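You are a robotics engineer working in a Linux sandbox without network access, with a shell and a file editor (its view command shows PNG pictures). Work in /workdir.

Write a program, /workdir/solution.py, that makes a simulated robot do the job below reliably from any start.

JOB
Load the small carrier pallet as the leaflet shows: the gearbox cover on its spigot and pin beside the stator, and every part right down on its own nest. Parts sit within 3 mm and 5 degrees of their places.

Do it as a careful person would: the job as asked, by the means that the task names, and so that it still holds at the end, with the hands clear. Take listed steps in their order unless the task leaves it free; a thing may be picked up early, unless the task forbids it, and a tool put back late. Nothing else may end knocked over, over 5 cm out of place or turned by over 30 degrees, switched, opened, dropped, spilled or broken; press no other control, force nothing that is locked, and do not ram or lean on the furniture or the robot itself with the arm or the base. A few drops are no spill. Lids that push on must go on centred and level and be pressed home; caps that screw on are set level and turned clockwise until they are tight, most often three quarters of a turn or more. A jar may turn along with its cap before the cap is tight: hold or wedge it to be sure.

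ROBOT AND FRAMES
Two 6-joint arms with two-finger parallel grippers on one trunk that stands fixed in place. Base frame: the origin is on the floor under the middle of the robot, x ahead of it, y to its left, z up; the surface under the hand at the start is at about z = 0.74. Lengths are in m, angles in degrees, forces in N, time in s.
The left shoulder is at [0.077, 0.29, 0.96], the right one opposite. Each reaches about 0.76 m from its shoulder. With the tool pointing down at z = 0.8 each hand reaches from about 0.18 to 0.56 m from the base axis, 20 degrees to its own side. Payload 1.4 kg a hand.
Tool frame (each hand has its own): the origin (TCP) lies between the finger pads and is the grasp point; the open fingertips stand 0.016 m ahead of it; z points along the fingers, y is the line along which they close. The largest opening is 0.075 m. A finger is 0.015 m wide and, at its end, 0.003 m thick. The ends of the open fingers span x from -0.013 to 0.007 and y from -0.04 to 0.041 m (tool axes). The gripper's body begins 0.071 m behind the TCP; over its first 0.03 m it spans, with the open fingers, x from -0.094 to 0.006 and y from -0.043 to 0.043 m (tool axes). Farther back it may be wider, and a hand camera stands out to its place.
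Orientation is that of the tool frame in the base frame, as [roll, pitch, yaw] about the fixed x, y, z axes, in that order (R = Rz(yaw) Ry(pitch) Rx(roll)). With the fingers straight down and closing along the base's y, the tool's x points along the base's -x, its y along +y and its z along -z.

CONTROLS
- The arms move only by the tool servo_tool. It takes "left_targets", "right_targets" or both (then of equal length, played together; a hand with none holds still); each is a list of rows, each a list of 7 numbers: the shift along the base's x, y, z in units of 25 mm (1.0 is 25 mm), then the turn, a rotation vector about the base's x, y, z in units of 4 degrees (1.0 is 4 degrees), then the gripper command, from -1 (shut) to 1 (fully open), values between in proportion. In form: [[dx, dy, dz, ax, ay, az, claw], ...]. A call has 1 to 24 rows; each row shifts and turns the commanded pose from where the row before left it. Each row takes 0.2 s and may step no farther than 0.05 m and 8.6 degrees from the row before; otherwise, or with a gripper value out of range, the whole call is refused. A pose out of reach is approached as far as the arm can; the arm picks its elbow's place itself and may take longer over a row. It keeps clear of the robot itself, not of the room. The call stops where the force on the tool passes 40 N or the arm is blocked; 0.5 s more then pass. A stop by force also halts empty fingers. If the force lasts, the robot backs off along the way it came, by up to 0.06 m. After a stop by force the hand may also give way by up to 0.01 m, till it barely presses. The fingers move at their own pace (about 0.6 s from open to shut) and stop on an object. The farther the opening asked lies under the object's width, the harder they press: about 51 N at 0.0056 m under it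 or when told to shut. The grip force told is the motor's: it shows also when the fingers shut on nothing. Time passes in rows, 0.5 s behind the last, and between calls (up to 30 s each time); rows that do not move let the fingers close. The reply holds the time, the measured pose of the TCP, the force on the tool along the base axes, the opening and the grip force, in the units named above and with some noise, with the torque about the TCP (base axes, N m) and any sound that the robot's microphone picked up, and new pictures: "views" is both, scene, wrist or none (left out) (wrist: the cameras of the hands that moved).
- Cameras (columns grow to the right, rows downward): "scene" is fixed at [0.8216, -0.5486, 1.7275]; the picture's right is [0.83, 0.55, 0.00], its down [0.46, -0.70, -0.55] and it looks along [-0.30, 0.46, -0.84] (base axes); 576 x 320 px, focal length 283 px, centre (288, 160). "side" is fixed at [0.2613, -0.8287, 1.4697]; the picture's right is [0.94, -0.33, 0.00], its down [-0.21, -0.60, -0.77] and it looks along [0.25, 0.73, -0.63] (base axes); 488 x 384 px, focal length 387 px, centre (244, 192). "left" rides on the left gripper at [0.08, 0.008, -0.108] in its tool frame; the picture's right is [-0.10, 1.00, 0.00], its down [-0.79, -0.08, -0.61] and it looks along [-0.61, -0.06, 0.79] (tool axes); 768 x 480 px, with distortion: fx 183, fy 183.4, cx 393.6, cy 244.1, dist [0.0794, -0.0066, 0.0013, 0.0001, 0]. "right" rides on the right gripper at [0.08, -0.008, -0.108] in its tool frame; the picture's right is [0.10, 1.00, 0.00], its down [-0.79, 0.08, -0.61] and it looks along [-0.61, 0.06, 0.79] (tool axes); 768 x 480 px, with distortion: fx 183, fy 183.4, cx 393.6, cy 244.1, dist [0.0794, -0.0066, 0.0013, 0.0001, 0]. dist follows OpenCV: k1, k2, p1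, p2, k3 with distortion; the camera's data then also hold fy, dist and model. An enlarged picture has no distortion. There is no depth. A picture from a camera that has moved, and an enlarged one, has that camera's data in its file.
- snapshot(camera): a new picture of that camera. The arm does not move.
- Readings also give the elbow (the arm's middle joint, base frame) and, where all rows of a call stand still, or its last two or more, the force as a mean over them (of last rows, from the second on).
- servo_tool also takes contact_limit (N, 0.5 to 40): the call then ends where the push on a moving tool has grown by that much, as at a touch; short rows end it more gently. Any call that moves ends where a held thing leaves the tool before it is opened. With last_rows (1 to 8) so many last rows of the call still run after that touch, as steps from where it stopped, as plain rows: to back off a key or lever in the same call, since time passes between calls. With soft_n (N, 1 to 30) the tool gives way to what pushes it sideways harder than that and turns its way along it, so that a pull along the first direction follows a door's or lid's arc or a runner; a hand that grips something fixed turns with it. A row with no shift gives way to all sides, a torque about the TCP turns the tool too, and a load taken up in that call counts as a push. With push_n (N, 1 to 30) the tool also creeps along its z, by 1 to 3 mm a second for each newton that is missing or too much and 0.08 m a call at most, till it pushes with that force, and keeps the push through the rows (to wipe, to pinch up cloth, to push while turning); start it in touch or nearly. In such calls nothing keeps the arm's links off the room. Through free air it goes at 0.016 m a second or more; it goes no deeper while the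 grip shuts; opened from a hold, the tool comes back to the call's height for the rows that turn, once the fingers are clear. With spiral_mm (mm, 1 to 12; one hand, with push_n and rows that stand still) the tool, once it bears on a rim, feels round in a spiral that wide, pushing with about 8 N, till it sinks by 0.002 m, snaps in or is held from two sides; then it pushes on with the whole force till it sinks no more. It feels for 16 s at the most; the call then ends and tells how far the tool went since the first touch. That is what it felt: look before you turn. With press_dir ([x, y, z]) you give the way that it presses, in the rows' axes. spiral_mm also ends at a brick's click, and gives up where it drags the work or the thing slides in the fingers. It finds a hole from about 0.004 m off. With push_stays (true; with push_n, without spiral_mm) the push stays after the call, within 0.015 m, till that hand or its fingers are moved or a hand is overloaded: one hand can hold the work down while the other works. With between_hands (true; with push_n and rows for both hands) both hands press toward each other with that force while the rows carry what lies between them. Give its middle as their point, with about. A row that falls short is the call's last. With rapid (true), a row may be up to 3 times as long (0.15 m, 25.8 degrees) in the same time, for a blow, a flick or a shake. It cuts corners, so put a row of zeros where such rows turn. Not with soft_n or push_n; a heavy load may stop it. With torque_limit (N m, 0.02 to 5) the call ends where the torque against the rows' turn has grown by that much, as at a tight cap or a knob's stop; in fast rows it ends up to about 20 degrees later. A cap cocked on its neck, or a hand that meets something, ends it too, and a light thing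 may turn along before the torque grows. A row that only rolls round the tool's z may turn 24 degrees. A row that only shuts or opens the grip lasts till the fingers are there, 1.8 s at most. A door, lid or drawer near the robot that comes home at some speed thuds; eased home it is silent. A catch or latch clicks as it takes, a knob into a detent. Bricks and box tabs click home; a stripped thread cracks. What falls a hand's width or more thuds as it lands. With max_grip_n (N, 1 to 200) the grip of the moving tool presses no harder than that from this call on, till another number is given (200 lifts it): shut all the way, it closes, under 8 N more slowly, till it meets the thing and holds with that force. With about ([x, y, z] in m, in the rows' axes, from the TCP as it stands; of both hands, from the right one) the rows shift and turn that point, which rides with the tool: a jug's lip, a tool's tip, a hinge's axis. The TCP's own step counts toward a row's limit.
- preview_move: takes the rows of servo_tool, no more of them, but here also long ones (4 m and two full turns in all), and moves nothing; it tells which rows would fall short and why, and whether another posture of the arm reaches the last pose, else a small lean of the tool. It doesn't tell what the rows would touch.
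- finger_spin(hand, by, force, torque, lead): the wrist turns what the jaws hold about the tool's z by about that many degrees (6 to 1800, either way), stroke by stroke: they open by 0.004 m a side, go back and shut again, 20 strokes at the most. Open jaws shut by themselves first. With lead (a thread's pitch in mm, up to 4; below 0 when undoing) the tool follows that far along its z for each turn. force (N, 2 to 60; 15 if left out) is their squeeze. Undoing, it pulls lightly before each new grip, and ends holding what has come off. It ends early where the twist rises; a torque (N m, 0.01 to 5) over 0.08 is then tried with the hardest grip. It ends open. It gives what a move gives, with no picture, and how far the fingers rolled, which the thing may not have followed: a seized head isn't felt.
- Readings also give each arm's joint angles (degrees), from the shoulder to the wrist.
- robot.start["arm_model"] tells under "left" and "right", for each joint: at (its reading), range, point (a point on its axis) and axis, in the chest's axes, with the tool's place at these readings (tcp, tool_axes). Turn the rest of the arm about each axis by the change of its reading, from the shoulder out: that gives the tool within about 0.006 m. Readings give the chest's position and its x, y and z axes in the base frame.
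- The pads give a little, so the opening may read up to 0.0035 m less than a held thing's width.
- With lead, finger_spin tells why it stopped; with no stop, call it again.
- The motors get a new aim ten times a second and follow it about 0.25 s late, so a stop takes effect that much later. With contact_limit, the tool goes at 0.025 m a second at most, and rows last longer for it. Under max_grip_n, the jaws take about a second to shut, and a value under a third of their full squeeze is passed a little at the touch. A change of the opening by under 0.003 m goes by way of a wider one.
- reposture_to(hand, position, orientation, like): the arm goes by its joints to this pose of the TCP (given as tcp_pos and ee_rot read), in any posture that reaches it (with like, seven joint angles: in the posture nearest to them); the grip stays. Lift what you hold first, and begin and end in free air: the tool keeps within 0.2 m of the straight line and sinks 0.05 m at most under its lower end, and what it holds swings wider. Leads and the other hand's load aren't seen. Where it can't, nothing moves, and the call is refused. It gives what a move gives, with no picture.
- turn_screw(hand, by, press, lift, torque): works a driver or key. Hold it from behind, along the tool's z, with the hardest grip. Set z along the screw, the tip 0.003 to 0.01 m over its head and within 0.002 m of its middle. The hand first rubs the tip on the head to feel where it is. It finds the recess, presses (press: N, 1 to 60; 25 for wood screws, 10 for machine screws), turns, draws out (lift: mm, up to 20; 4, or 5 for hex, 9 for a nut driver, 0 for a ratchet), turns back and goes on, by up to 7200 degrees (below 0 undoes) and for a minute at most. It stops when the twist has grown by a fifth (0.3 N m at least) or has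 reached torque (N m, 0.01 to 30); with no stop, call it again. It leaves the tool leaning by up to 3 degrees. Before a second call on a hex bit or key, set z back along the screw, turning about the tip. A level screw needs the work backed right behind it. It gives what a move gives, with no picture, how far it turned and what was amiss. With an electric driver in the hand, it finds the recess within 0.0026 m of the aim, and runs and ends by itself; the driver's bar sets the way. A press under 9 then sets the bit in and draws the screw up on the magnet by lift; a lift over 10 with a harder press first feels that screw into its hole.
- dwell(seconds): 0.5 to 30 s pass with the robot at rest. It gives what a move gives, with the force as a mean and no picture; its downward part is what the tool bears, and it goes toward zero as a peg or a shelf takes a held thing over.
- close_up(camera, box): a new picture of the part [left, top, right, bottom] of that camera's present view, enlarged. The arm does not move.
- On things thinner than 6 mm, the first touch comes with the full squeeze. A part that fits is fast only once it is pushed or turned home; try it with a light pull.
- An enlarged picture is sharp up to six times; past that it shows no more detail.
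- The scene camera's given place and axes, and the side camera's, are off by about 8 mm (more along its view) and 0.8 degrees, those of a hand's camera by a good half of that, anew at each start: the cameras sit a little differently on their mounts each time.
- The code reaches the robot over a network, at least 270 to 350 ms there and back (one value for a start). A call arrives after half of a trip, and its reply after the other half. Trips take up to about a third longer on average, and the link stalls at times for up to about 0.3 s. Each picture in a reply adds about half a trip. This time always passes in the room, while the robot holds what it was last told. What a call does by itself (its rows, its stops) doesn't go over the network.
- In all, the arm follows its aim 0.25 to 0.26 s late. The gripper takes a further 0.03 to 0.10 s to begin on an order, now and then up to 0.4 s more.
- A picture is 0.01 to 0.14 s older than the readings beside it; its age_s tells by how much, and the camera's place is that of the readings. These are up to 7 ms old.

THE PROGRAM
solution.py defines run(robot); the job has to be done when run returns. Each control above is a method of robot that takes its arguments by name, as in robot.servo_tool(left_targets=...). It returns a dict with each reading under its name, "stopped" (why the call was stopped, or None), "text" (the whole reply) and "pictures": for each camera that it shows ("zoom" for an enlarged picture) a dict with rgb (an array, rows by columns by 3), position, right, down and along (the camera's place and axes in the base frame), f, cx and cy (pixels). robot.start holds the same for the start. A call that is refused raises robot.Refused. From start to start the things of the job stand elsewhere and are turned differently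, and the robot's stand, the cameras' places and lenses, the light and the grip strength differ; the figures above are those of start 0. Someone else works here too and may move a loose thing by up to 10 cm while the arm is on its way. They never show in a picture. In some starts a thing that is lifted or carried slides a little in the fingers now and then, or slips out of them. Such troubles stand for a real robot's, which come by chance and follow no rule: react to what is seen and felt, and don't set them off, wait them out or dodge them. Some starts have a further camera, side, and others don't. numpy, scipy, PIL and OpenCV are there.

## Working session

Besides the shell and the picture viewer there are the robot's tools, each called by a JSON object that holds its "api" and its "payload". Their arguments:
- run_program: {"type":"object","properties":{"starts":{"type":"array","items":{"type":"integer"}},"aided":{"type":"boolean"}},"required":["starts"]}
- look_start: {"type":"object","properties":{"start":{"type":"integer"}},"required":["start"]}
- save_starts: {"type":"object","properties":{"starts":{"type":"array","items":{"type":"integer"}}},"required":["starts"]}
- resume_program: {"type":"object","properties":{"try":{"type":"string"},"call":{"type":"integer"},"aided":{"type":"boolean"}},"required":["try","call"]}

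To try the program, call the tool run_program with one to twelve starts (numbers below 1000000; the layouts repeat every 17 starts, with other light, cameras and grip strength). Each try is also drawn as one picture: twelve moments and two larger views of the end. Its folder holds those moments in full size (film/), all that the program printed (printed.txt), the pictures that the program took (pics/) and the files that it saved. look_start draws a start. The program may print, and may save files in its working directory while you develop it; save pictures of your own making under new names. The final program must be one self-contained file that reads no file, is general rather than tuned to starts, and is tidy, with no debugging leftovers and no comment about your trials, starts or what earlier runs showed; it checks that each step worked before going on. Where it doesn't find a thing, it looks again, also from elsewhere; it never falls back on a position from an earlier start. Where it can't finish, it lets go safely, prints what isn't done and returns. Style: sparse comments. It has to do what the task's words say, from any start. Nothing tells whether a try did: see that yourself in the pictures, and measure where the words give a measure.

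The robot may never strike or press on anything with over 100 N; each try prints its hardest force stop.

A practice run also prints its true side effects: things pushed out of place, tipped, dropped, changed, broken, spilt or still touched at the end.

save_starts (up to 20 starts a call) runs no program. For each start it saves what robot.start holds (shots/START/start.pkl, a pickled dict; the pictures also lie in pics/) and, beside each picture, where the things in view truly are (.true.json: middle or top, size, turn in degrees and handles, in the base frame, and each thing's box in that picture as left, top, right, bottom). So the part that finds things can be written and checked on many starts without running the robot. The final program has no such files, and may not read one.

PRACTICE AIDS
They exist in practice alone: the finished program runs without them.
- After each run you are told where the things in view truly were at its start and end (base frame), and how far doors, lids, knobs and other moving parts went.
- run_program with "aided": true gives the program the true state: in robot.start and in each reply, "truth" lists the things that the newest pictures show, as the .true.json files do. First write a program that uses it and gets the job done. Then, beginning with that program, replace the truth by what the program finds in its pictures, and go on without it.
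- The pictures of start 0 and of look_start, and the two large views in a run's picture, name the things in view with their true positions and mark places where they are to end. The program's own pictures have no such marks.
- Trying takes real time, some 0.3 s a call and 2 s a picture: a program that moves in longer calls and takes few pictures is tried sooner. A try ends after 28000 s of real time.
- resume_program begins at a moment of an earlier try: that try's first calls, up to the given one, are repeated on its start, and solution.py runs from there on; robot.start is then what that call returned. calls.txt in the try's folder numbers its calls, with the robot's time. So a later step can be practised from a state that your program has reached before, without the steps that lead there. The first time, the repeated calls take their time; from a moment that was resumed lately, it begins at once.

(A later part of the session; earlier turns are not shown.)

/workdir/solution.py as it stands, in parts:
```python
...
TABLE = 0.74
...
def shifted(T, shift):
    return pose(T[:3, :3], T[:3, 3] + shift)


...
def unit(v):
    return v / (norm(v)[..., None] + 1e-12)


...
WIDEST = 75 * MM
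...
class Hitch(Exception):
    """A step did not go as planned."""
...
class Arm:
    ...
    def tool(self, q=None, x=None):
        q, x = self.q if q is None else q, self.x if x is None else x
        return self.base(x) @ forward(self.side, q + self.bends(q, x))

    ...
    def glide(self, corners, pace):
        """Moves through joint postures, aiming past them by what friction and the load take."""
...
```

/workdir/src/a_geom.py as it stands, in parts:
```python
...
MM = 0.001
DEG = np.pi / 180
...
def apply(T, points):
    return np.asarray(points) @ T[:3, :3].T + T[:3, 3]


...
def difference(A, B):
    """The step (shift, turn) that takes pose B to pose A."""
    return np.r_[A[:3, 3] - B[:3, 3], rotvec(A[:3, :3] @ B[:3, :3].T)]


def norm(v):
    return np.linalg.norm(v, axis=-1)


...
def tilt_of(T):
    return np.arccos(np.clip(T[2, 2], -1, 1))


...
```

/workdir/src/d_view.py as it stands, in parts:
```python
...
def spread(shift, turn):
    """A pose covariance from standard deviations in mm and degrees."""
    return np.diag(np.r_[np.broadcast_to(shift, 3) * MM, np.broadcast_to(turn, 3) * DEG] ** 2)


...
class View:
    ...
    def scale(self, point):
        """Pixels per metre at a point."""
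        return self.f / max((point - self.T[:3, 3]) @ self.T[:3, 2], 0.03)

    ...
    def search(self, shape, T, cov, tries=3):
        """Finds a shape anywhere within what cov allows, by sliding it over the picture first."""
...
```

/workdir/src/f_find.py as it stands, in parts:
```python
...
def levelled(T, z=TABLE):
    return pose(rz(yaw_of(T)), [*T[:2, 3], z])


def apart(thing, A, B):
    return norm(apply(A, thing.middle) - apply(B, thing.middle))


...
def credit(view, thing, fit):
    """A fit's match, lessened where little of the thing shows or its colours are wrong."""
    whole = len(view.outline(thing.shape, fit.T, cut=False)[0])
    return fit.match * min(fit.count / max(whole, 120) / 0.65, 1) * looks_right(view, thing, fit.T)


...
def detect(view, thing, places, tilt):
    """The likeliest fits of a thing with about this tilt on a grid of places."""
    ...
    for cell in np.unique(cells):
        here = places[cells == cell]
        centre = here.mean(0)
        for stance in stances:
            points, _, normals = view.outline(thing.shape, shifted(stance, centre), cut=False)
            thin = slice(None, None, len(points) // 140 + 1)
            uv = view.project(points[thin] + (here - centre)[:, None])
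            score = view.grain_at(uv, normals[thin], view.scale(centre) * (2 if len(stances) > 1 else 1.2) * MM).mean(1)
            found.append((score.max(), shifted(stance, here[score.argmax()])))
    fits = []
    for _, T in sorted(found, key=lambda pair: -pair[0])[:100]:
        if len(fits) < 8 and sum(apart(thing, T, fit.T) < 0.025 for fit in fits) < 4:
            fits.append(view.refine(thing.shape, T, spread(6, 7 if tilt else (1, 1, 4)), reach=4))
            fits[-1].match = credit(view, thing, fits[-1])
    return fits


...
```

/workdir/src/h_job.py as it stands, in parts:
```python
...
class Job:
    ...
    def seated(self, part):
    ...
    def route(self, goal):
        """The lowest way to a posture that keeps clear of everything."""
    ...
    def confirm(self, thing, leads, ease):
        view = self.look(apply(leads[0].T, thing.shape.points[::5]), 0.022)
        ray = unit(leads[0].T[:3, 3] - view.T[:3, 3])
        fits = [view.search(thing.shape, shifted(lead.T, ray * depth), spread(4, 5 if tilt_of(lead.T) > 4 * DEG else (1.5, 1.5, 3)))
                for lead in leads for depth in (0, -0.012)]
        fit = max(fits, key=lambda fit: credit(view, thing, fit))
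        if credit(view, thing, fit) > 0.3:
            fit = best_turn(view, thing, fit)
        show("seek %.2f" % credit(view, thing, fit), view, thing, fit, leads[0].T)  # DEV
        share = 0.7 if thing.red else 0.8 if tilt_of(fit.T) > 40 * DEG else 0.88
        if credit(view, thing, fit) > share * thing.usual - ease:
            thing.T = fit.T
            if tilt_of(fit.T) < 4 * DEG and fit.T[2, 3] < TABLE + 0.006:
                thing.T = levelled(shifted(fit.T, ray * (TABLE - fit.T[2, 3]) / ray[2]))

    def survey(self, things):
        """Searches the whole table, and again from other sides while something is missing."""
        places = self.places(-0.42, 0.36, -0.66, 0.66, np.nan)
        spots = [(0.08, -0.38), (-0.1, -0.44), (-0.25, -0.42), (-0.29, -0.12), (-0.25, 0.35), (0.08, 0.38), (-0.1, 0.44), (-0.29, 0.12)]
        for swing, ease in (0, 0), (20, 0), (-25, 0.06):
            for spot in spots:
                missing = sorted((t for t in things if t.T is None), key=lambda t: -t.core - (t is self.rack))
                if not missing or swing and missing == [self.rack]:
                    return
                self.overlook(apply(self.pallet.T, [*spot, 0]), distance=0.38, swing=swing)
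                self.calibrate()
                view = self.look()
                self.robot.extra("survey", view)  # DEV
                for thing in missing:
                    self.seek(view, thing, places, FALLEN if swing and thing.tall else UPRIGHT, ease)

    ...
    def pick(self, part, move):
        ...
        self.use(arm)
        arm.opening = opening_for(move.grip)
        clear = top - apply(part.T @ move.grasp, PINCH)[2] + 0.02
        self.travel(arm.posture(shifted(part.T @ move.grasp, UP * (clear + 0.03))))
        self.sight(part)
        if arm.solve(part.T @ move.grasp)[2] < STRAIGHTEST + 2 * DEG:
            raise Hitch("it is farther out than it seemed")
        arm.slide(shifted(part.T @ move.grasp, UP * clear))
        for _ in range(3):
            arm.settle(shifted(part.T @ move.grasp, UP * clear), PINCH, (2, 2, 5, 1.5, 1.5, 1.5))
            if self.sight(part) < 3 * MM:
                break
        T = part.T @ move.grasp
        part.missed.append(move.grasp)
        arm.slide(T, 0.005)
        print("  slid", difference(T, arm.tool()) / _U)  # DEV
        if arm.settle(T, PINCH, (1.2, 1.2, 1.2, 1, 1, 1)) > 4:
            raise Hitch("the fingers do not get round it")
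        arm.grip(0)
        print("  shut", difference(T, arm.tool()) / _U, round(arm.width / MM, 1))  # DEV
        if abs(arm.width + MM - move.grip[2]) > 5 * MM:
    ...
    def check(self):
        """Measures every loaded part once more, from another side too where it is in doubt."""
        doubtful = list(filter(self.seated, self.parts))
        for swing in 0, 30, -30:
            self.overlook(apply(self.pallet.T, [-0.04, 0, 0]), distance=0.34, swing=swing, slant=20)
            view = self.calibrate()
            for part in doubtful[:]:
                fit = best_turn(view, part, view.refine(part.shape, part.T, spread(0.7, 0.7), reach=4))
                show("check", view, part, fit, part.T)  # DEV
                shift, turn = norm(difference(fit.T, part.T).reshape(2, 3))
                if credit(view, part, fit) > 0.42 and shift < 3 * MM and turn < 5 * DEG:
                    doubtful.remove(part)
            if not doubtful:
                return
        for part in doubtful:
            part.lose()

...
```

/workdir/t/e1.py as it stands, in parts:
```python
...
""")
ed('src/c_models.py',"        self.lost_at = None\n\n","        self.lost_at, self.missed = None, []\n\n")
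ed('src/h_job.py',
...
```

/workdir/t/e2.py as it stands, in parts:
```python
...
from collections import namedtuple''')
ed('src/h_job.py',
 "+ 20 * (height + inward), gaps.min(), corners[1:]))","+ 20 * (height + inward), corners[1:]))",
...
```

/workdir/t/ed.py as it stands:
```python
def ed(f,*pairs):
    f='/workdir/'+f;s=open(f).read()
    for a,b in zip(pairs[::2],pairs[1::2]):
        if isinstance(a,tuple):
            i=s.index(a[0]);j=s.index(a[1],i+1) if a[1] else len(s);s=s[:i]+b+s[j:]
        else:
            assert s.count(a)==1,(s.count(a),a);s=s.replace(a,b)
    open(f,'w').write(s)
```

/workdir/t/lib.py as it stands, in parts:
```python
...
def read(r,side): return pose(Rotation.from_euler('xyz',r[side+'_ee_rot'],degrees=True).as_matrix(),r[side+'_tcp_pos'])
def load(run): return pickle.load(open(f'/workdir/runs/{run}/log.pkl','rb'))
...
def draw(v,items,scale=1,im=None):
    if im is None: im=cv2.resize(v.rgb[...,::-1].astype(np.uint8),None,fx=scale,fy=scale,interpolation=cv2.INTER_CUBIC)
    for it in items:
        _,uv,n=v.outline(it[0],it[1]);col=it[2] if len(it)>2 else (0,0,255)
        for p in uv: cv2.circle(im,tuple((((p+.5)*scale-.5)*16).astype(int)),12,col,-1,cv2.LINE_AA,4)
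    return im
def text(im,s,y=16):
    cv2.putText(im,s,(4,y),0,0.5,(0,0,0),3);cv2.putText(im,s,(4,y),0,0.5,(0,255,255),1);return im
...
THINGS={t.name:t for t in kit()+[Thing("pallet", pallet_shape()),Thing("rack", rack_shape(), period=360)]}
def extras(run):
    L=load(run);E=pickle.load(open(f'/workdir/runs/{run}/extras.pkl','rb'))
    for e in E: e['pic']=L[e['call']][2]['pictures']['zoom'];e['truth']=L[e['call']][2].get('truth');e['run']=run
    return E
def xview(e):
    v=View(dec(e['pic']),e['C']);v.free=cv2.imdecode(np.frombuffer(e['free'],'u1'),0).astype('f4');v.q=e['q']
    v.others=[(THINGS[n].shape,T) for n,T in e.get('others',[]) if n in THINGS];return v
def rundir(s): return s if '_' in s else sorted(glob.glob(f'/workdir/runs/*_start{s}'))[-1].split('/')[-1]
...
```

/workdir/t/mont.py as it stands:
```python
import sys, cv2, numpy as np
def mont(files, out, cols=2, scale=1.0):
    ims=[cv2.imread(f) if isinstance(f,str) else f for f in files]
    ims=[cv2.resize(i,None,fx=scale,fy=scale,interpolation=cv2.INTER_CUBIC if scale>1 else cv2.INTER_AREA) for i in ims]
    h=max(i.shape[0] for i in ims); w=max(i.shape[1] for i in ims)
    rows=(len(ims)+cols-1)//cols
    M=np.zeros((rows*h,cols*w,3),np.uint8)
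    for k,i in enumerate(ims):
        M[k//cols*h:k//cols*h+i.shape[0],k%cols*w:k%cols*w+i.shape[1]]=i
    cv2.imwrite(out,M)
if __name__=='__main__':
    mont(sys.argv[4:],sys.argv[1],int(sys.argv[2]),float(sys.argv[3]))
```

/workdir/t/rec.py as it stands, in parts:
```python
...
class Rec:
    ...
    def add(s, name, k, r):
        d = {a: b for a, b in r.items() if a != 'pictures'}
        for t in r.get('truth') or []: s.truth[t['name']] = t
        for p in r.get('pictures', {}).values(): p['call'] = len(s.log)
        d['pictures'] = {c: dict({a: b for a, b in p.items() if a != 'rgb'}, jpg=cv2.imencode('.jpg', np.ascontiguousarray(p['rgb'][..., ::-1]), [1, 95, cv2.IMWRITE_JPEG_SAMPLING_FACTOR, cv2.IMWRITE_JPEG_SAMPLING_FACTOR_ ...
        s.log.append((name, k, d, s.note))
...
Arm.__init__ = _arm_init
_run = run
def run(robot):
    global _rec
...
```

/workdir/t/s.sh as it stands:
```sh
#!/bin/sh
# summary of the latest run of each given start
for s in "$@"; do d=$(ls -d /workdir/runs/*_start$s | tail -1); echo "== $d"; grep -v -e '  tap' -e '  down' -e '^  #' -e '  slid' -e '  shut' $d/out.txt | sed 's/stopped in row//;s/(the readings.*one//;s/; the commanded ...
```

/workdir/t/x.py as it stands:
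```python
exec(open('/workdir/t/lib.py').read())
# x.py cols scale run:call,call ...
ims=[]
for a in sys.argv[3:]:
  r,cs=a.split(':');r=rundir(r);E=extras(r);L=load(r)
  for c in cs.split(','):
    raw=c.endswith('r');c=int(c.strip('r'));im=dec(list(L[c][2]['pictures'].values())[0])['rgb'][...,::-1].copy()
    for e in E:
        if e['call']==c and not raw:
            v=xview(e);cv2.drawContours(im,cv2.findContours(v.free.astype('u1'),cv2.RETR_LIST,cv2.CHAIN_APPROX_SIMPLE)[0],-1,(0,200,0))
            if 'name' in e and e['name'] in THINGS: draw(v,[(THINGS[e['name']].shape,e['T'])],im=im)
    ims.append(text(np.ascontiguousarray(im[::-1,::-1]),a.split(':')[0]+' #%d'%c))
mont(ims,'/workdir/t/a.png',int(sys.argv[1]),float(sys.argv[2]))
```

```bash
cd /workdir; grep -e 'seek' runs/030_start110/out.txt | cut -c1-140 | head -50; N=30 t/s.sh 110 107 100; grep -e 'check cover' -e 'sight cover' -e 'seek.*cover' runs/030_start107/out.txt | cut -c1-140
```

```text
  #29 seek 0.80 stator m0.80 n581 [0.7 -0.1 -0.6 -0. 0.1 0. ] truth [712. -332.] 0 -63.0 0
  #30 seek 0.22 gear m0.22 n198 [-11.4 4.5 4.6 1. 0.4 -0. ] truth [407. -230.] 0 -6.0 0
  #31 seek 0.82 rotor m0.82 n135 [-0.2 -0.3 0.6 0.3 -0. -0. ] truth [526. -212.] 0 3.0 0
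  #35 seek 0.80 rack m0.80 n308 [1.5 0.3 -1.2 0.5 -1.6 0.2]
  #36 seek 0.77 gear m0.77 n222 [-0.1 -0.4 1.3 -0.2 0.1 -0. ] truth [407. -230.] 0 -6.0 0
  #37 seek 0.86 wide bearing m0.86 n273 [-0.7 1.1 2.6 0.5 0.1 -0. ] truth [455. -494.] 0 2.0 0
  #38 seek 0.81 narrow bearing m0.81 n197 [-0.2 0. 4.8 2.5 -2.3 0.2] truth [387. -326.] 0 29.0 0
  #39 seek 0.41 pinion m0.41 n161 [-1.2 -1. 7.1 -0.4 0.4 -0.4] truth [366. -398.] 0 -121.0 0
  #51 seek 0.69 shield m0.69 n356 [0.1 0.1 -1. -0.2 0.2 -0.1] truth [288. 389.] 0 84.0 0
  #55 seek 0.63 cover m0.63 n634 [0. -0.1 0. -0. 0.2 -0. ] truth [727. 443.] 0 -72.0 0
  #67 seek 0.38 pinion m0.38 n174 [14.8 1.9 0.9 3.9 -20.4 -10.1] truth [366. -398.] 0 -121.0 0
  #68 seek 0.36 pinion m0.36 n182 [0.9 -3. 6.1 1.7 4.3 -0.1] truth [366. -398.] 0 -121.0 0
  #69 seek 0.39 pinion m0.39 n173 [7.5 -0.7 -6.4 3.6 -3.2 7. ] truth [366. -398.] 0 -121.0 0
  #73 seek 0.38 pinion m0.38 n135 [-16.9 -11.1 39.9 -137.9 97.2 -15.7] truth [366. -398.] 0 -121.0 0
  #74 seek 0.26 pinion m0.26 n161 [-10.4 -10.8 10.1 -22.1 13.1 11.1] truth [366. -398.] 0 -121.0 0
  #75 seek 0.31 pinion m0.31 n163 [12.4 -46.8 56.6 -57. 73.3 50.3] truth [366. -398.] 0 -121.0 0
  #79 seek 0.41 pinion m0.41 n130 [-17.9 -13.5 55.5 -38.5 159.7 10.7] truth [366. -398.] 0 -121.0 0
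  #80 seek 0.26 pinion m0.26 n160 [-6.7 -18. 2.3 -19.6 3.8 -16.5] truth [366. -398.] 0 -121.0 0
  #81 seek 0.30 pinion m0.30 n206 [37.2 -60.6 -9.2 -171.4 -38.3 -16.1] truth [366. -398.] 0 -121.0 0
  #85 seek 0.24 pinion m0.24 n177 [-4.5 14.7 0.5 55.7 8.2 5. ] truth [366. -398.] 0 -121.0 0
  #86 seek 0.24 pinion m0.24 n179 [2.2 -4.1 -4.5 5.9 0.4 0.2] truth [366. -398.] 0 -121.0 0
  #87 seek 0.22 pinion m0.22 n129 [-1.3 0.7 0.6 4. 2.1 -0.3] truth [366. -398.] 0 -121.0 0
  #93 seek 0.34 pinion m0.34 n190 [53.8 3.7 -31.4 34.8 -113.1 62.9] truth [366. -398.] 0 -121.0 0
  #94 seek 0.30 pinion m0.30 n179 [3.3 -5.7 -0.7 -4.9 -2.1 1.2] truth [366. -398.] 0 -121.0 0
  #95 seek 0.17 pinion m0.17 n137 [4.7 -1.9 5. 9.2 1.4 9.4] truth [366. -398.] 0 -121.0 0
  #99 seek 0.32 pinion m0.32 n191 [-5.4 -2.8 6.2 -2.1 -0.6 -6.1] truth [366. -398.] 0 -121.0 0
  #100 seek 0.26 pinion m0.26 n165 [4.2 6. -5.8 4.1 -1.6 -0.1] truth [366. -398.] 0 -121.0 0
  #104 seek 0.33 pinion m0.33 n157 [-4.3 -1.5 2.5 0.3 -1.5 -3. ] truth [366. -398.] 0 -121.0 0
  #105 seek 0.29 pinion m0.29 n192 [4.4 -35.1 2.1 -60.1 -14.7 -31.4] truth [366. -398.] 0 -121.0 0
  #106 seek 0.31 pinion m0.31 n177 [-6.3 3.7 7. 1.8 1.7 4.1] truth [366. -398.] 0 -121.0 0
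  #110 seek 0.30 pinion m0.30 n170 [0.6 0.4 -2.4 0.1 2.2 -2.9] truth [366. -398.] 0 -121.0 0
  #111 seek 0.30 pinion m0.30 n163 [-9.5 -49.8 51.3 -172.3 -19. -36.8] truth [366. -398.] 0 -121.0 0
  #112 seek 0.25 pinion m0.25 n166 [8.3 -1. -6.6 4.3 -10.9 -2.4] truth [366. -398.] 0 -121.0 0
  #118 seek 0.26 pinion m0.26 n210 [-0.4 2.8 1.2 0.3 -3.7 2.3] truth [366. -398.] 0 -121.0 0
  #119 seek 0.00 pinion m0.34 n135 [-5.6 -5.9 -6. -0.8 -0.8 3.4] truth [366. -398.] 0 -121.0 0
  #120 seek 0.26 pinion m0.26 n176 [0.3 -1. 1. -2.2 1.5 0.3] truth [366. -398.] 0 -121.0 0
  #124 seek 0.40 pinion m0.40 n169 [-4.5 -7.5 15.4 -10.1 4.7 9.5] truth [366. -398.] 0 -121.0 0
  #125 seek 0.29 pinion m0.29 n160 [-3.2 -0.5 -0.7 -0.6 4.5 -2.8] truth [366. -398.] 0 -121.0 0
  #126 seek 0.30 pinion m0.30 n175 [2.6 2.8 -3.1 0.6 3.9 0.3] truth [366. -398.] 0 -121.0 0
  #130 seek 0.34 pinion m0.34 n166 [-17.5 6.3 14.2 7.5 11.7 -8.3] truth [366. -398.] 0 -121.0 0
  #131 seek 0.32 pinion m0.32 n163 [-5.4 1.8 8.8 -0.8 9.2 0.4] truth [366. -398.] 0 -121.0 0
  #132 seek 0.19 pinion m0.31 n48 [1. -9.1 2.3 10. 4.3 -10.5] truth [366. -398.] 0 -121.0 0
  #136 seek 0.38 pinion m0.38 n145 [-8.8 3.6 8.1 -9. 2.4 16.2] truth [366. -398.] 0 -121.0 0
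  #137 seek 0.26 pinion m0.26 n152 [-0.3 5.8 0.2 1.8 0.7 -0.3] truth [366. -398.] 0 -121.0 0
  #138 seek 0.27 pinion m0.27 n180 [-55.4 15.3 4.6 26.2 67.4 25.6] truth [366. -398.] 0 -121.0 0
  #144 seek 0.23 pinion m0.23 n194 [2.8 31.8 -7.1 45.6 -7.9 -2.1] truth [366. -398.] 0 -121.0 0
  #145 seek 0.19 pinion m0.31 n65 [-1.6 14.8 5.9 10.4 -7.4 13.9] truth [366. -398.] 0 -121.0 0
  #146 seek 0.21 pinion m0.21 n146 [5.9 -9.6 6.1 -2.7 -0.1 4.5] truth [366. -398.] 0 -121.0 0
  #150 seek 0.28 pinion m0.28 n176 [-3. 5.5 7.4 1.1 5.6 -4.4] truth [366. -398.] 0 -121.0 0
  #151 seek 0.30 pinion m0.30 n171 [6.6 -6.8 -1.1 2.1 5.5 -18.3] truth [366. -398.] 0 -121.0 0
== /workdir/runs/030_start110
plan cover 5.4/4.3 here 2.9 left tilt 55 [0 40.] [69 105 38 0.]
plan stator 4.8/4.4 here 2.3 right tilt 50 [42.5 26 ] [69 -105 27 0.]
plan rotor 1.6/1.4 here 0.7 right tilt 20 [0 54.] [-83 -70 24 85.]
STOP  9 (right hand): the held thing left the tool [16.7 43.1 65 57.9 14.5 53.3]
rotor: it slipped out of the fingers
plan rotor 1.7/1.4 here 0.7 right tilt 20 [0 54.] [-83 -70 24 -50.]
plan gear 2.3/1.3 here 0.3 right tilt 30 [0 30.] [-51 8 30 30.]
plan shield 1.2/0.9 here 0.2 left tilt 0 [0 30.] [-75 118 34 0.]
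plan wide bearing 2.7/2.6 here 1.0 right tilt 15 [0 47.] [-49 -148 30 45.]
plan narrow bearing 2.6/2.4 here 0.9 right tilt 5 [0 35.] [-113 -148 30 -25.]
plan pinion 1.3/0.7 here 0.1 right tilt 20 [0 14.] [-115 8 24 65.]
The pallet is loaded.
cpu 259
== /workdir/runs/030_start107
plan cover 16.4/5.5 here 4.0 left tilt 55 [0 40.] [80 420 0 75.]
  settle 10 [-0 0.5 1.2 0.2 -1 0.1]
plan cover 3.3/2.8 here 1.3 left tilt 40 [0 40.] [69 105 38 0.]
  settle 8 [0.2 0.6 -0 0.1 -0.1 0 ]
plan stator 18.0/5.9 here 3.7 right tilt 55 [42.5 26 ] [-160 -360 0 20.]
plan stator 3.6/2.4 here 0.3 right tilt 40 [-42.5 26 ] [69 -105 27 0.]
plan rotor 0.9/0.8 here 0.2 right tilt 15 [0 54.] [-83 -70 24 -15.]
  settle 11 [0.2 -0.9 0.3 0.1 -0 -0 ]
plan gear 2.0/1.4 here 0.3 right tilt 25 [0 30.] [-51 8 30 -15.]
  settle 8 [-0.6 -0 -0.3 0.1 0.1 0.1]
plan shield 1.2/1.0 here 0.4 left tilt 10 [0 30.] [-75 118 34 0.]
  settle 8 [-1.4 -0.8 -0 0 -0.2 0 ]
plan wide bearing 2.6/2.6 here 0.9 right tilt 15 [0 47.] [-49 -148 30 50.]
plan narrow bearing 2.5/2.5 here 1.0 right tilt 5 [0 35.] [-113 -148 30 -5.]
plan pinion 1.1/0.7 here 0.1 right tilt 15 [0 14.] [-115 8 24 75.]
The pallet is loaded.
cpu 175
== /workdir/runs/030_start100
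  hooked [-2 -0.7 -2 0.2 -0.3 0.1] [7 77 44 7 1 -84.] 52
  pulled [-3.5 -1.4 -5.4 0.2 0.7 -0.4] [-0.1 0.5 1.2 2.8 -0.2 0.9]
plan cover 7.4/4.5 here 2.2 left tilt 60 [0 40.] [69 105 38 0.]
plan stator 9.5/9.4 here 7.1 right tilt 50 [-42.5 26 ] [69 -105 27 0.]
plan rotor 1.3/1.2 here 0.4 right tilt 20 [0 54.] [-83 -70 24 50.]
plan gear 2.5/1.8 here 0.3 right tilt 35 [0 30.] [-51 8 30 25.]
plan shield 1.4/1.1 here 0.2 left tilt 20 [0 30.] [-75 118 34 0.]
plan wide bearing 2.9/2.8 here 1.0 right tilt 20 [0 47.] [-49 -148 30 30.]
plan narrow bearing 3.2/3.0 here 1.4 right tilt 20 [0 35.] [-113 -148 30 50.]
plan pinion 1.3/1.0 here 0.1 right tilt 25 [0 14.] [-115 8 24 55.]
The pallet is loaded.
cpu 155
  #55 seek 0.51 cover m0.51 n632 [0.4 0.5 0.4 0.5 -0.3 0.3] truth [771. 369.] 0 20.0 0
  #57 sight cover m0.45 n486 [1.1 0.5 -0.3 -0.3 0.1 -0. ] truth [771. 369.] 0 20.0 0
  #63 sight cover m0.42 n443 [1. -1. 0.3 -0.2 -0.5 -0.1] truth [771. 369.] 0 20.0 0
  #100 sight cover m0.47 n495 [1.1 -0.1 0.9 -0.1 -0.8 -0. ] truth [673. 416.] 0 -15.0 0
  #103 sight cover m0.52 n575 [-0.2 -1.4 -1.2 0.3 0.1 -0.3] truth [673. 416.] 0 -15.0 0
  #106 sight cover m0.49 n569 [0.1 0.3 0.1 0.5 -0.1 -0. ] truth [673. 416.] 0 -15.0 0
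  #144 sight cover m0.53 n581 [0.1 0.4 -0.3 -0.2 -0.9 -0.3] truth [640. 83.] 38 -90.0 0
  #513 check cover m0.50 n477 [-3. -1.7 1.7 -0.1 -0.4 0.3] truth [640. 83.] 38 -90.0 0
  #515 check cover m0.54 n594 [-1.4 -2.9 1.1 -0.4 -0.3 -0.1] truth [640. 83.] 38 -90.0 0
  #517 check cover m0.55 n607 [-2.7 -1.7 1.9 -0.1 0.1 0.1] truth [640. 83.] 38 -90.0 0
  #524 seek 0.54 cover m0.54 n627 [0.3 -1.1 -0.1 -0.1 -0.4 -0.2] truth [640. 83.] 38 -90.0 0
  #526 check cover m0.59 n624 [-0.8 -2.9 0.9 0. 0.1 -0.2] truth [640. 83.] 38 -90.0 0
  #528 check cover m0.51 n606 [-1.4 -3.7 0.7 -0.4 0.1 -0.4] truth [640. 83.] 38 -90.0 0
  #530 check cover m0.61 n633 [-0.3 -3.3 0.7 -0.3 -0. -0.4] truth [640. 83.] 38 -90.0 0
  #534 seek 0.53 cover m0.53 n622 [0.4 -0.4 -0.1 -0. -0.3 -0. ] truth [640. 83.] 38 -90.0 0
  #536 check cover m0.60 n620 [0. -0.2 0.5 0.1 0.1 0.1] truth [640. 83.] 38 -90.0 0
```

```bash
cd /workdir; python3 t/x.py 3 0.55 110:39,39r,67,69,79,124; sed -n 30,70p t/lib.py; grep -e 'seek' runs/030_start110/out.txt | cut -c1-140 | tail -8
```

```text
def text(im,s,y=16):
    cv2.putText(im,s,(4,y),0,0.5,(0,0,0),3);cv2.putText(im,s,(4,y),0,0.5,(0,255,255),1);return im
class FixedN:
    "evaluate a shape builder with the sample counts frozen"
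def bundle(views,poses,build,par,free,sig=2.0,reach=5,iters=3,posecov=None,verbose=True,parsig=3.0):
    "views: list of View; poses: object poses; build(par)->Shape"
    par={k:v+(np.random.uniform(.01,.03) if k in free else 0) for k,v in par.items()}
    for it in range(iters):
        sh=build(par);alts=[]
        for k in free:
            for e in(1e-5,-1e-5):
                a=build({**par,k:par[k]+e})
                if len(a.points)==len(sh.points) and len(a.sides)==len(sh.sides): break
            alts.append((a,e))
        H=np.eye(len(free))/parsig**2;g=np.zeros(len(free));ms=[]
        for i,v in enumerate(views):
            f=v.refine(sh,poses[i],spread(10,3) if posecov is None else posecov,reach=max(reach,2.5));poses[i]=f.T;ms.append(f.match)
            P,uv,n=v.outline(sh,f.T);keep=v.kept
            if len(P)<20: continue
            M=np.einsum('ni,nij->nj',n,v.motion(P,f.T[:3,3]));eye=apply(inv(f.T),v.T[:3,3]);P0=sh.edges(eye)[0][keep]
            Ml=M[:,:3]@f.T[:3,:3]
            B=np.stack([((a.edges(eye)[0][keep]-P0)/e*Ml).sum(1) for a,e in alts],1)
            off,w=v.peaks(uv,n,int(reach));like=w*np.exp(-.5*(off/sig)**2);sh_=like/(like.sum(1,keepdims=True)+.3);W=sh_.sum(1);y=(sh_*off).sum(1)
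            A=np.c_[M,B];HH=(A.T*W)@A;gg=A.T@y
            K=HH[6:,:6]@np.linalg.inv(HH[:6,:6]+np.linalg.inv(spread(10,3) if posecov is None else posecov))
            H+=HH[6:,6:]-K@HH[:6,6:];g+=gg[6:]-K@gg[:6]
        d=np.linalg.solve(H,g)*1.3
        for k,x in zip(free,d): par[k]+=x
        if verbose: print('match %.3f min %.2f step %.2f'%(np.mean(ms),np.min(ms),abs(d).max()),end=' | ')
    if verbose: print()
    return par,np.array(ms)
def mkview(s,thr=62):
    v=View(dec(s['pic']))
    dark=cv2.morphologyEx((cv2.GaussianBlur(v.rgb.max(-1),None,2)<thr).astype('u1'),cv2.MORPH_OPEN,np.ones((21,21)))
    v.free*=1-cv2.dilate(dark,np.ones((15,15)));return v
def joints(r,side):
    j=np.radians(r[side+'_joint angles']);s=-1 if side=='left' else 1
    q=np.array([s*j[0],j[1],j[3],j[4],s*(j[5]-np.pi/2),s*j[6]])
    W=1/np.repeat([.12*MM,.035*DEG],3);J=jacobian(side,q)*W[:,None]
    return q+np.linalg.solve(J.T@J+np.eye(6)/(.035*DEG)**2,J.T@(W*difference(read(r,side),forward(side,q))))
def plot(series,w=500,h=250,step=1.0):
  #158 seek 0.20 pinion m0.20 n137 [-1.4 -2. 0.6 -3.1 -1.1 6.4] truth [366. -398.] 0 -121.0 0
  #162 seek 0.26 pinion m0.26 n146 [2.8 7.5 -11.1 -3.1 -1.6 -8.6] truth [366. -398.] 0 -121.0 0
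  #163 seek 0.22 pinion m0.22 n217 [-9.5 31.2 12.2 49.4 6.7 -0.6] truth [366. -398.] 0 -121.0 0
  #296 seek 0.86 rotor m0.86 n193 [0.1 0.1 -0.4 -0.1 0.1 0. ] truth [529. -211.] 0 -2.0 0
  #513 seek 0.23 pinion m0.23 n171 [0. 1.5 0.5 0.5 1.2 6.7] truth [366. -398.] 0 -121.0 0
  #514 seek 0.23 pinion m0.23 n152 [4.1 2.5 0.7 0.2 -5.2 6.5] truth [366. -398.] 0 -121.0 0
  #515 seek 0.24 pinion m0.24 n192 [2.2 -3.5 12.3 1.8 0. 5.6] truth [366. -398.] 0 -121.0 0
  #524 seek 0.75 pinion m0.75 n163 [-0.1 -0.1 0.4 -0. 0.1 0.5] truth [366. -398.] 0 -121.0 0
```

View /workdir/t/a.png

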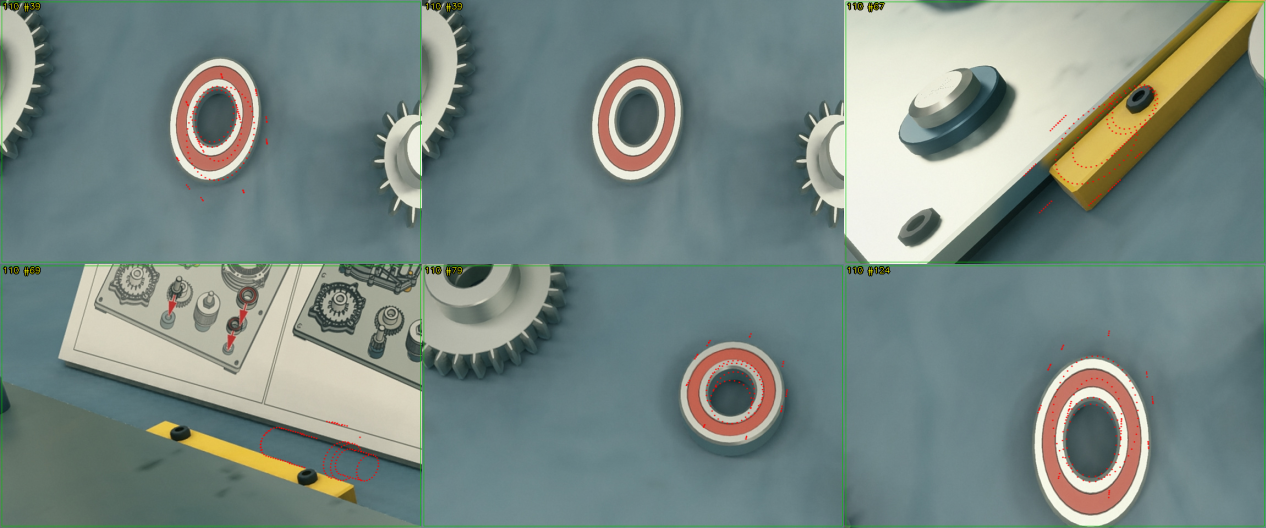

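```bash
cd /workdir; sed -n 70,100p t/lib.py | grep -A8 -e 'def xview' -e 'THINGS' | head -30; cat > t/an28.py <<'E'
exec(open('t/lib.py').read())
r=rundir('110');E=extras(r);L=load(r)
P=[e for e in E if e.get('name')=='pinion' and e['tag']=='sight'][0]['T'];print(P[:3,3])
job=Job.__new__(Job);job.pallet=THINGS['pallet'];job.pallet.T=[e for e in E if e['tag']=='pallet'][3]['prior']
places=job.places(-0.42, 0.36, -0.66, 0.66, np.nan)
th=THINGS['pinion'];ims=[]
for e in E:
    if e['tag']=='survey' and e['call'] in (28,34,42,66,72,78,123,129):
        v=xview(e);v.others=[(THINGS[n].shape,T) for n,T in e['others']]
        f=v.search(th.shape,P,spread(3,1));t0=time.time()
        fits=detect(v,th,places,0)
        print(e['call'],'true %.2f %.2f'%(f.match,credit(v,th,f)),f.count,(f.T[:3,3]-P[:3,3])/MM,v.scale(P[:3,3])/1000,[('%.2f'%g.match,int(apart(th,g.T,P)/MM)) for g in fits],time.time()-t0)
        im=draw(v,[(th.shape,f.T)]);ims.append(text(im[::-1,::-1].copy(),str(e['call'])))
mont(ims[1:3]+ims[4:6],'/workdir/t/a.png',2,0.9)
E
python3 t/an28.py
```

```text
THINGS={t.name:t for t in kit()+[Thing("pallet", pallet_shape()),Thing("rack", rack_shape(), period=360)]}
def extras(run):
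    L=load(run);E=pickle.load(open(f'/workdir/runs/{run}/extras.pkl','rb'))
    for e in E: e['pic']=L[e['call']][2]['pictures']['zoom'];e['truth']=L[e['call']][2].get('truth');e['run']=run
    return E
def xview(e):
    v=View(dec(e['pic']),e['C']);v.free=cv2.imdecode(np.frombuffer(e['free'],'u1'),0).astype('f4');v.q=e['q']
    v.others=[(THINGS[n].shape,T) for n,T in e.get('others',[]) if n in THINGS];return v
def rundir(s): return s if '_' in s else sorted(glob.glob(f'/workdir/runs/*_start{s}'))[-1].split('/')[-1]
def aims(run,side):
    L=load(run);C=read(L[0][2],side);o=[]
    for i,(n,k,r,_) in enumerate(L):
        if side+'_targets' in k and n=='servo_tool':
            for row in np.array(k[side+'_targets']): C=nudged(C,row[:6]*np.repeat([.025,4*DEG],3))
            if r['stopped']: C=read(r,side)
            o.append((i,inverse(side,C),joints(r,side),np.r_[r[side+'_force'],r[side+'_moment']],r))
[ 0.377 -0.392  0.741]
28 true 0.00 0.00 0 [0. 0. 0.] 5.538078924932681 [('0.40', 261), ('0.27', 393), ('0.24', 470), ('0.37', 344), ('0.23', 538), ('0.37', 326), ('0.24', 533), ('0.22', 173)] 0.8740289211273193
34 true 0.68 0.68 160 [ 0.899 -0.438  0.761] 1.3532063299885078 [('0.53', 68), ('0.33', 160), ('0.35', 72), ('0.32', 164), ('0.37', 120), ('0.34', 417), ('0.00', 116), ('0.21', 187)] 0.7594254016876221
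42 true 0.63 0.63 177 [ 0.658 -0.509 -0.939] 0.937311737293791 [('0.00', 70), ('0.00', 70), ('0.00', 117), ('0.31', 116), ('0.26', 208), ('0.19', 351), ('0.23', 338), ('0.20', 214)] 0.7070753574371338
66 true 0.00 0.00 0 [0. 0. 0.] 5.521493901572004 [('0.32', 166), ('0.29', 504), ('0.24', 432), ('0.18', 324), ('0.20', 340), ('0.29', 544), ('0.21', 510), ('0.22', 386)] 1.1196913719177246
72 true 0.73 0.73 149 [ 1.197 -0.228  1.898] 1.3674571659962549 [('0.47', 63), ('0.00', 118), ('0.29', 164), ('0.18', 343), ('0.29', 124), ('0.30', 69), ('0.21', 406), ('0.25', 392)] 0.866002082824707
78 true 0.66 0.66 176 [ 0.707 -0.793 -0.825] 0.9557123306697499 [('0.48', 65), ('0.00', 116), ('0.17', 198), ('0.38', 155), ('0.25', 427), ('0.26', 368), ('0.31', 118), ('0.16', 346)] 0.7739090919494629
123 true 0.70 0.70 163 [1.191 0.855 0.405] 1.3022941774716934 [('0.00', 76), ('0.34', 75), ('0.36', 76), ('0.00', 74), ('0.39', 117), ('0.15', 204), ('0.30', 505), ('0.33', 475)] 0.9132242202758789
129 true 0.68 0.68 175 [ 1.077 -0.116 -1.11 ] 0.9321182402434169 [('0.51', 72), ('0.53', 70), ('0.23', 213), ('0.27', 299), ('0.28', 117), ('0.18', 145), ('0.30', 148), ('0.27', 119)] 0.6860637664794922
```

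View /workdir/t/a.png

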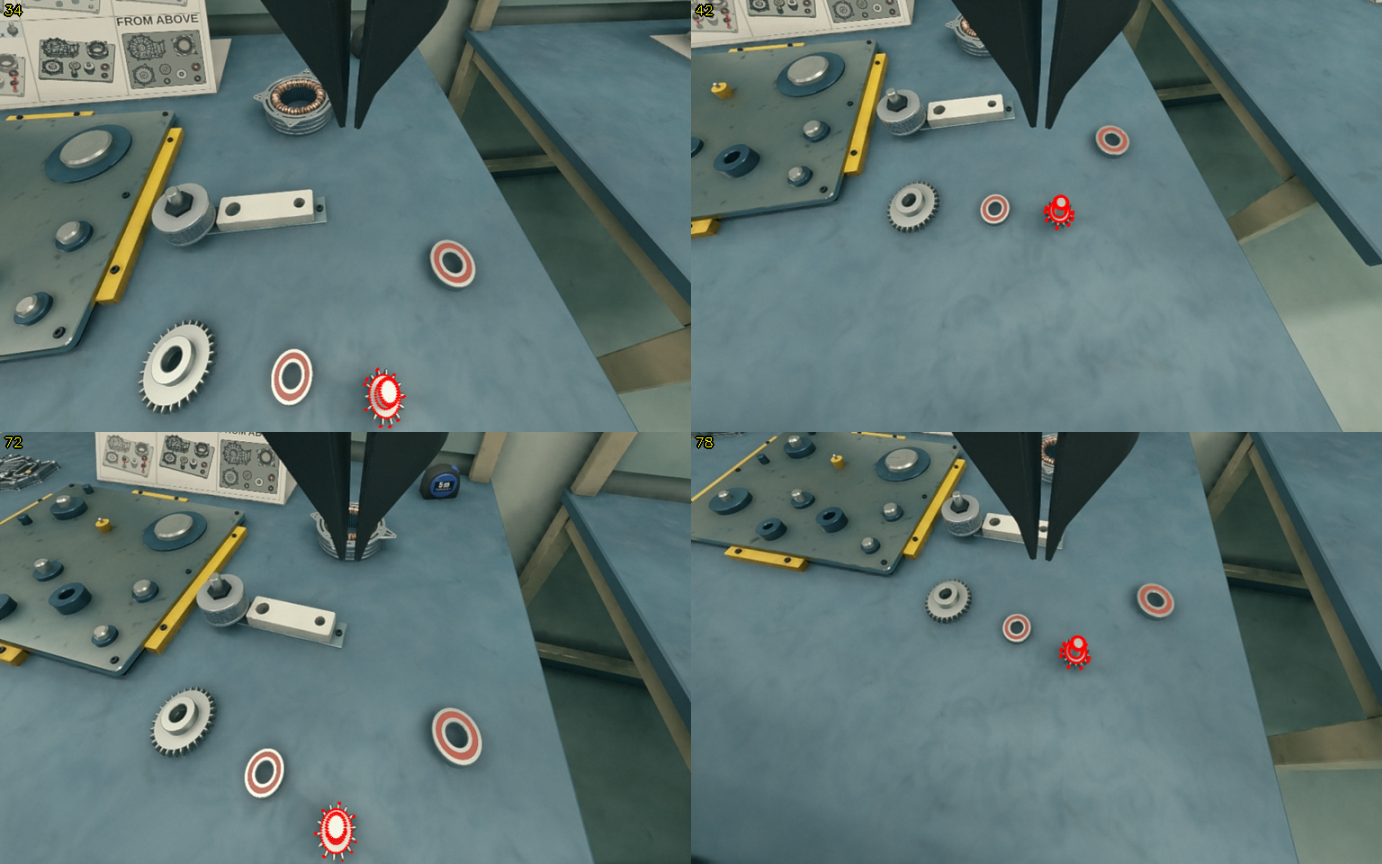

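```bash
cd /workdir; cat > t/an29.py <<'E'
exec(open('t/lib.py').read())
import collections
D=collections.defaultdict(list)
for d in sorted(glob.glob('runs/02[1-8]_*')+glob.glob('runs/030_*')):
    r=d.split('/')[-1]
    try: E=extras(r)
    except Exception: continue
    P=[e for e in E if e['tag']=='pallet'][-1]['prior']
    for e in E:
        if e['tag'] in('check','sight') and e['match']>.35:
            th=THINGS[e['name']];nest=P@th.nest
            t=[t for t in e['truth'] or [] if all(w in t['name'].split() for w in th.name.split())]
            if not t or abs(t[0]['foot_top_z'][0]-nest[2,3])>.0015 or norm(e['T'][:3,3]-nest[:3,3])>.02: continue
            miss=difference(e['T'],nest)
            lift=(apply(e['T'], th.shape.points) - apply(nest, th.shape.points))[:, 2].max()
            D[e['tag'],e['name']].append(np.r_[P[:3,:3].T@miss[:3]/MM,norm(miss[:2])/MM,lift/MM,tilt_of(e['T'])/DEG,miss[5]/DEG*bool(th.period),e['match']])
np.set_printoptions(precision=1)
for k,v in sorted(D.items()):
    v=np.array(v);print(k,len(v),'mean',v.mean(0),'sd',v.std(0)[:3],'p95',np.percentile(abs(v[:,3:7]),95,0),'max',abs(v[:,3:7]).max(0))
E
python3 t/an29.py
```

```text
Traceback (most recent call last):
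  File "/workdir/t/an29.py", line 8, in <module>
    P=[e for e in E if e['tag']=='pallet'][-1]['prior']
      ~~~~~~~~~~~~~~~~~~~~~~~~~~~~~~~~~~~~^^^^
IndexError: list index out of range
```

```bash
cd /workdir; sed -i 's/^    P=\[e for/    if not E: continue\n    P=[e for/' t/an29.py; python3 t/an29.py
```

```text
('check', 'cover') 67 mean [-2.  -1.   1.2  2.4  1.6  0.3  0.1  0.6] sd [0.8 0.9 0.6] p95 [3.8 2.5 1.  0.4] max [4.2 3.2 1.1 0.6]
('check', 'gear') 40 mean [-0.3 -0.   0.7  0.5  0.8  0.3  0.   0.7] sd [0.3 0.3 0.3] p95 [0.9 1.3 0.5 0. ] max [1.  1.3 0.5 0. ]
('check', 'narrow bearing') 48 mean [-0.2 -0.   0.   0.5  0.2  0.6  0.   0.7] sd [0.3 0.4 0.5] p95 [0.8 1.  1.1 0. ] max [1.  1.  1.1 0. ]
('check', 'pinion') 35 mean [-0.7 -0.1  1.7  1.   1.8  0.3  0.   0.6] sd [0.4 0.7 0.6] p95 [1.9 2.3 0.6 0. ] max [2.  2.5 0.7 0. ]
('check', 'rotor') 43 mean [-0.2 -0.1 -0.1  0.4  0.   0.3  0.   0.7] sd [0.2 0.3 0.4] p95 [0.8 0.7 0.5 0. ] max [0.9 0.8 0.6 0. ]
('check', 'shield') 52 mean [-0.4 -0.9  2.1  1.3  3.2  1.1 -0.   0.6] sd [0.7 1.1 1. ] p95 [2.8 4.8 1.6 0.6] max [3.5 5.1 2.  0.8]
('check', 'stator') 61 mean [-2.2  0.7  0.1  2.5  0.5  0.3  0.1  0.7] sd [0.9 0.9 0.6] p95 [3.8 1.3 0.7 1.3] max [4.2 1.6 1.2 1.9]
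('check', 'wide bearing') 43 mean [-0.1 -0.1  0.1  0.4  0.2  0.3  0.   0.7] sd [0.3 0.3 0.2] p95 [0.8 0.5 0.5 0. ] max [0.9 0.6 0.6 0. ]
('sight', 'cover') 22 mean [-0.1 -0.3 -0.1  0.6  0.4  0.3 -0.   0.6] sd [0.5 0.6 0.3] p95 [1.5 0.7 0.4 0.3] max [2.8 0.8 0.5 0.4]
('sight', 'gear') 22 mean [-0.2 -0.1  0.6  0.4  0.7  0.2  0.   0.7] sd [0.2 0.3 0.2] p95 [0.7 1.2 0.3 0. ] max [0.8 1.5 0.3 0. ]
('sight', 'narrow bearing') 23 mean [-0.4 -0.   0.4  0.4  0.5  0.3  0.   0.8] sd [0.1 0.2 0.2] p95 [0.6 0.8 0.6 0. ] max [0.7 0.9 0.8 0. ]
('sight', 'pinion') 23 mean [-1.1 -0.3  1.7  1.5  1.9  0.6  0.   0.6] sd [0.7 0.9 0.6] p95 [2.2 2.5 1.5 0. ] max [2.3 2.6 1.9 0. ]
('sight', 'rotor') 23 mean [-0.2  0.1  0.1  0.4  0.1  0.1  0.   0.8] sd [0.1 0.3 0.2] p95 [0.6 0.6 0.4 0. ] max [0.9 0.6 0.5 0. ]
('sight', 'shield') 23 mean [-0.3 -0.   1.3  0.5  2.2  0.8  0.   0.6] sd [0.4 0.3 0.6] p95 [1.1 2.8 2.4 0.4] max [1.2 3.5 2.6 0.8]
('sight', 'stator') 22 mean [-2.  -0.1 -1.9  2.2 -1.7  0.2 -0.1  0.7] sd [0.7 0.9 0.8] p95 [3.2 2.9 0.3 0.9] max [3.8 3.  0.4 1.2]
('sight', 'wide bearing') 23 mean [-0.2 -0.1  0.2  0.3  0.3  0.2  0.   0.8] sd [0.2 0.2 0.2] p95 [0.6 0.6 0.3 0. ] max [0.9 0.6 0.3 0. ]
```

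```bash
cd /workdir; cat > t/e3.py <<'E'
exec(open('t/ed.py').read())
ed('src/f_find.py',
"""            found.append((score.max(), shifted(stance, here[score.argmax()])))
""","""            for _ in range(3):
                best = here[score.argmax()]
                found.append((score.max(), shifted(stance, best)))
                score[norm(here - best) < max(thing.core, 0.025)] = -1
""",
"""    for _, T in sorted(found, key=lambda pair: -pair[0])[:100]:
        if len(fits) < 8 and sum(apart(thing, T, fit.T) < 0.025 for fit in fits) < 4:
""","""    for _, T in sorted(found, key=lambda pair: -pair[0])[:300]:
        if len(fits) < 16 and sum(apart(thing, T, fit.T) < 0.025 for fit in fits) < 4:
""")
ed('src/h_job.py',
("            if tilt_of(fit.T) < 4 * DEG and fit.T[2, 3] < TABLE","\n    def survey"),
"""            if tilt_of(fit.T) < 4 * DEG:
                # Depth is the least sure measure, so what stands about on the table or its nest is set right on it.
                z, seat = fit.T[2, 3], TABLE + thing.nest[2, 3]
                floor = TABLE if z < TABLE + 0.006 else seat if abs(z - seat) < 0.005 else z
                thing.T = levelled(shifted(fit.T, ray * (floor - z) / ray[2]), floor)
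""",
("                shift, turn = norm(difference(fit.T, part.T)","                    doubtful.remove"),
"""                shift, turn = difference(fit.T, part.T).reshape(2, 3)
                across = norm(np.cross(shift, unit(part.T[:3, 3] - view.T[:3, 3])))
                if credit(view, part, fit) > 0.42 and across < 3 * MM and norm(shift) < 7 * MM and norm(turn) < 5 * DEG:
""")
ed('src/c_models.py',"    red = 0\n","    red, nest = 0, np.eye(4)\n")
ed('t/rec.py',"_run = run\n",'''DROP = None
_tr = Job.travel
def _travel(job, goal):
    arm, part = job.arm, job.held
    if not hasattr(job, 'rng'): job.rng = np.random.default_rng(int(job.robot.start['pictures']['left']['rgb'].sum()) % 99991); job.dropped = set()
    if DROP and part and part.name not in job.dropped and norm((arm.tool(goal) @ job.hold)[:2, 3] - (job.pallet.T @ part.nest)[:2, 3]) < .03:
        job.dropped.add(part.name)
        if job.rng.random() < DROP.get(part.name, DROP[0]):
            c = np.array([arm.q, *job.route(goal)])
            path = np.vstack([np.linspace(a, b, int(abs(b - a).max() / 0.01) + 2)[1:] for a, b in zip(c, c[1:])])
            d = np.array([norm(arm.tool(q)[:2, 3] - arm.tool(goal)[:2, 3]) for q in path]); lim = job.rng.uniform(0.003, 0.11)
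            k = np.argmax(d < lim)
            arm.glide(list(path[:k:8]) + [path[k]], 0.02)
            arm.robot.servo_tool(**{arm.side + '_targets': [[0] * 6 + [min(2 * (arm.width + .012) / WIDEST - 1, 1)]] * 4 + [[0, 0, .6, 0, 0, 0, min(2 * (arm.width + .012) / WIDEST - 1, 1)]] * 3})
            r = arm.robot.servo_tool(**{arm.side + '_targets': [[0] * 6 + [-1]] * 4}); arm.read(r); arm.aim = arm.motors; arm.adrift = True
            print('DROP', part.name, round(lim / MM), *[(t['centre'], t['foot_top_z'][0], t['tilt']) for t in r.get('truth') or [] if all(w in t['name'].split() for w in part.name.split())])
            raise Hitch("it slipped out of the fingers")
    return _tr(job, goal)
Job.travel = _travel
_ld = Job.load
def _load(job, part):
    _ld(job, part)
    if DROP and not job.seated(part): raise Hitch("gave up " + part.name)
Job.load = _load
_run = run
''')
E
python3 t/e3.py; python3 t/an28.py | cut -c1-200; cat > t/mk.sh <<'E'
cd /workdir; cat src/*.py t/rec.py | sed "s/^DROP = None/DROP = ${1:-None}/" > solution.py; python3 -c "import ast;ast.parse(open('solution.py').read())"
E
sh t/mk.sh "{0:0.6,'cover':0.3,'stator':0.3,'rotor':0.4}"; grep -n '^DROP' solution.py
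```

```text
[ 0.377 -0.392  0.741]
28 true 0.00 0.00 0 [0. 0. 0.] 5.538078924932681 [('0.40', 261), ('0.27', 393), ('0.24', 470), ('0.37', 344), ('0.23', 538), ('0.37', 326), ('0.24', 533), ('0.26', 350), ('0.22', 173), ('0.21', 448), 
34 true 0.68 0.68 160 [ 0.899 -0.438  0.761] 1.3532063299885078 [('0.53', 68), ('0.67', 1), ('0.33', 160), ('0.35', 72), ('0.32', 164), ('0.37', 120), ('0.34', 417), ('0.00', 116), ('0.21', 187), ('0.
42 true 0.63 0.63 177 [ 0.658 -0.509 -0.939] 0.937311737293791 [('0.00', 70), ('0.60', 3), ('0.00', 70), ('0.00', 117), ('0.31', 116), ('0.26', 208), ('0.19', 351), ('0.23', 338), ('0.20', 214), ('0.1
66 true 0.00 0.00 0 [0. 0. 0.] 5.521493901572004 [('0.32', 166), ('0.29', 504), ('0.24', 432), ('0.18', 324), ('0.13', 353), ('0.20', 340), ('0.29', 544), ('0.21', 510), ('0.22', 386), ('0.33', 471), 
72 true 0.73 0.73 149 [ 1.197 -0.228  1.898] 1.3674571659962549 [('0.47', 63), ('0.72', 3), ('0.00', 118), ('0.29', 164), ('0.18', 343), ('0.29', 124), ('0.30', 69), ('0.21', 406), ('0.20', 438), ('0.
78 true 0.66 0.66 176 [ 0.707 -0.793 -0.825] 0.9557123306697499 [('0.48', 65), ('0.65', 2), ('0.00', 116), ('0.17', 198), ('0.38', 155), ('0.25', 427), ('0.26', 368), ('0.19', 470), ('0.17', 397), ('0
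123 true 0.70 0.70 163 [1.191 0.855 0.405] 1.3022941774716934 [('0.00', 76), ('0.34', 75), ('0.36', 76), ('0.00', 74), ('0.70', 1), ('0.39', 117), ('0.15', 204), ('0.30', 505), ('0.33', 475), ('0.17',
129 true 0.68 0.68 175 [ 1.077 -0.116 -1.11 ] 0.9321182402434169 [('0.51', 72), ('0.53', 70), ('0.68', 2), ('0.23', 213), ('0.27', 299), ('0.26', 189), ('0.21', 338), ('0.28', 117), ('0.18', 145), ('0
1623:DROP = {0:0.6,'cover':0.3,'stator':0.3,'rotor':0.4}
```

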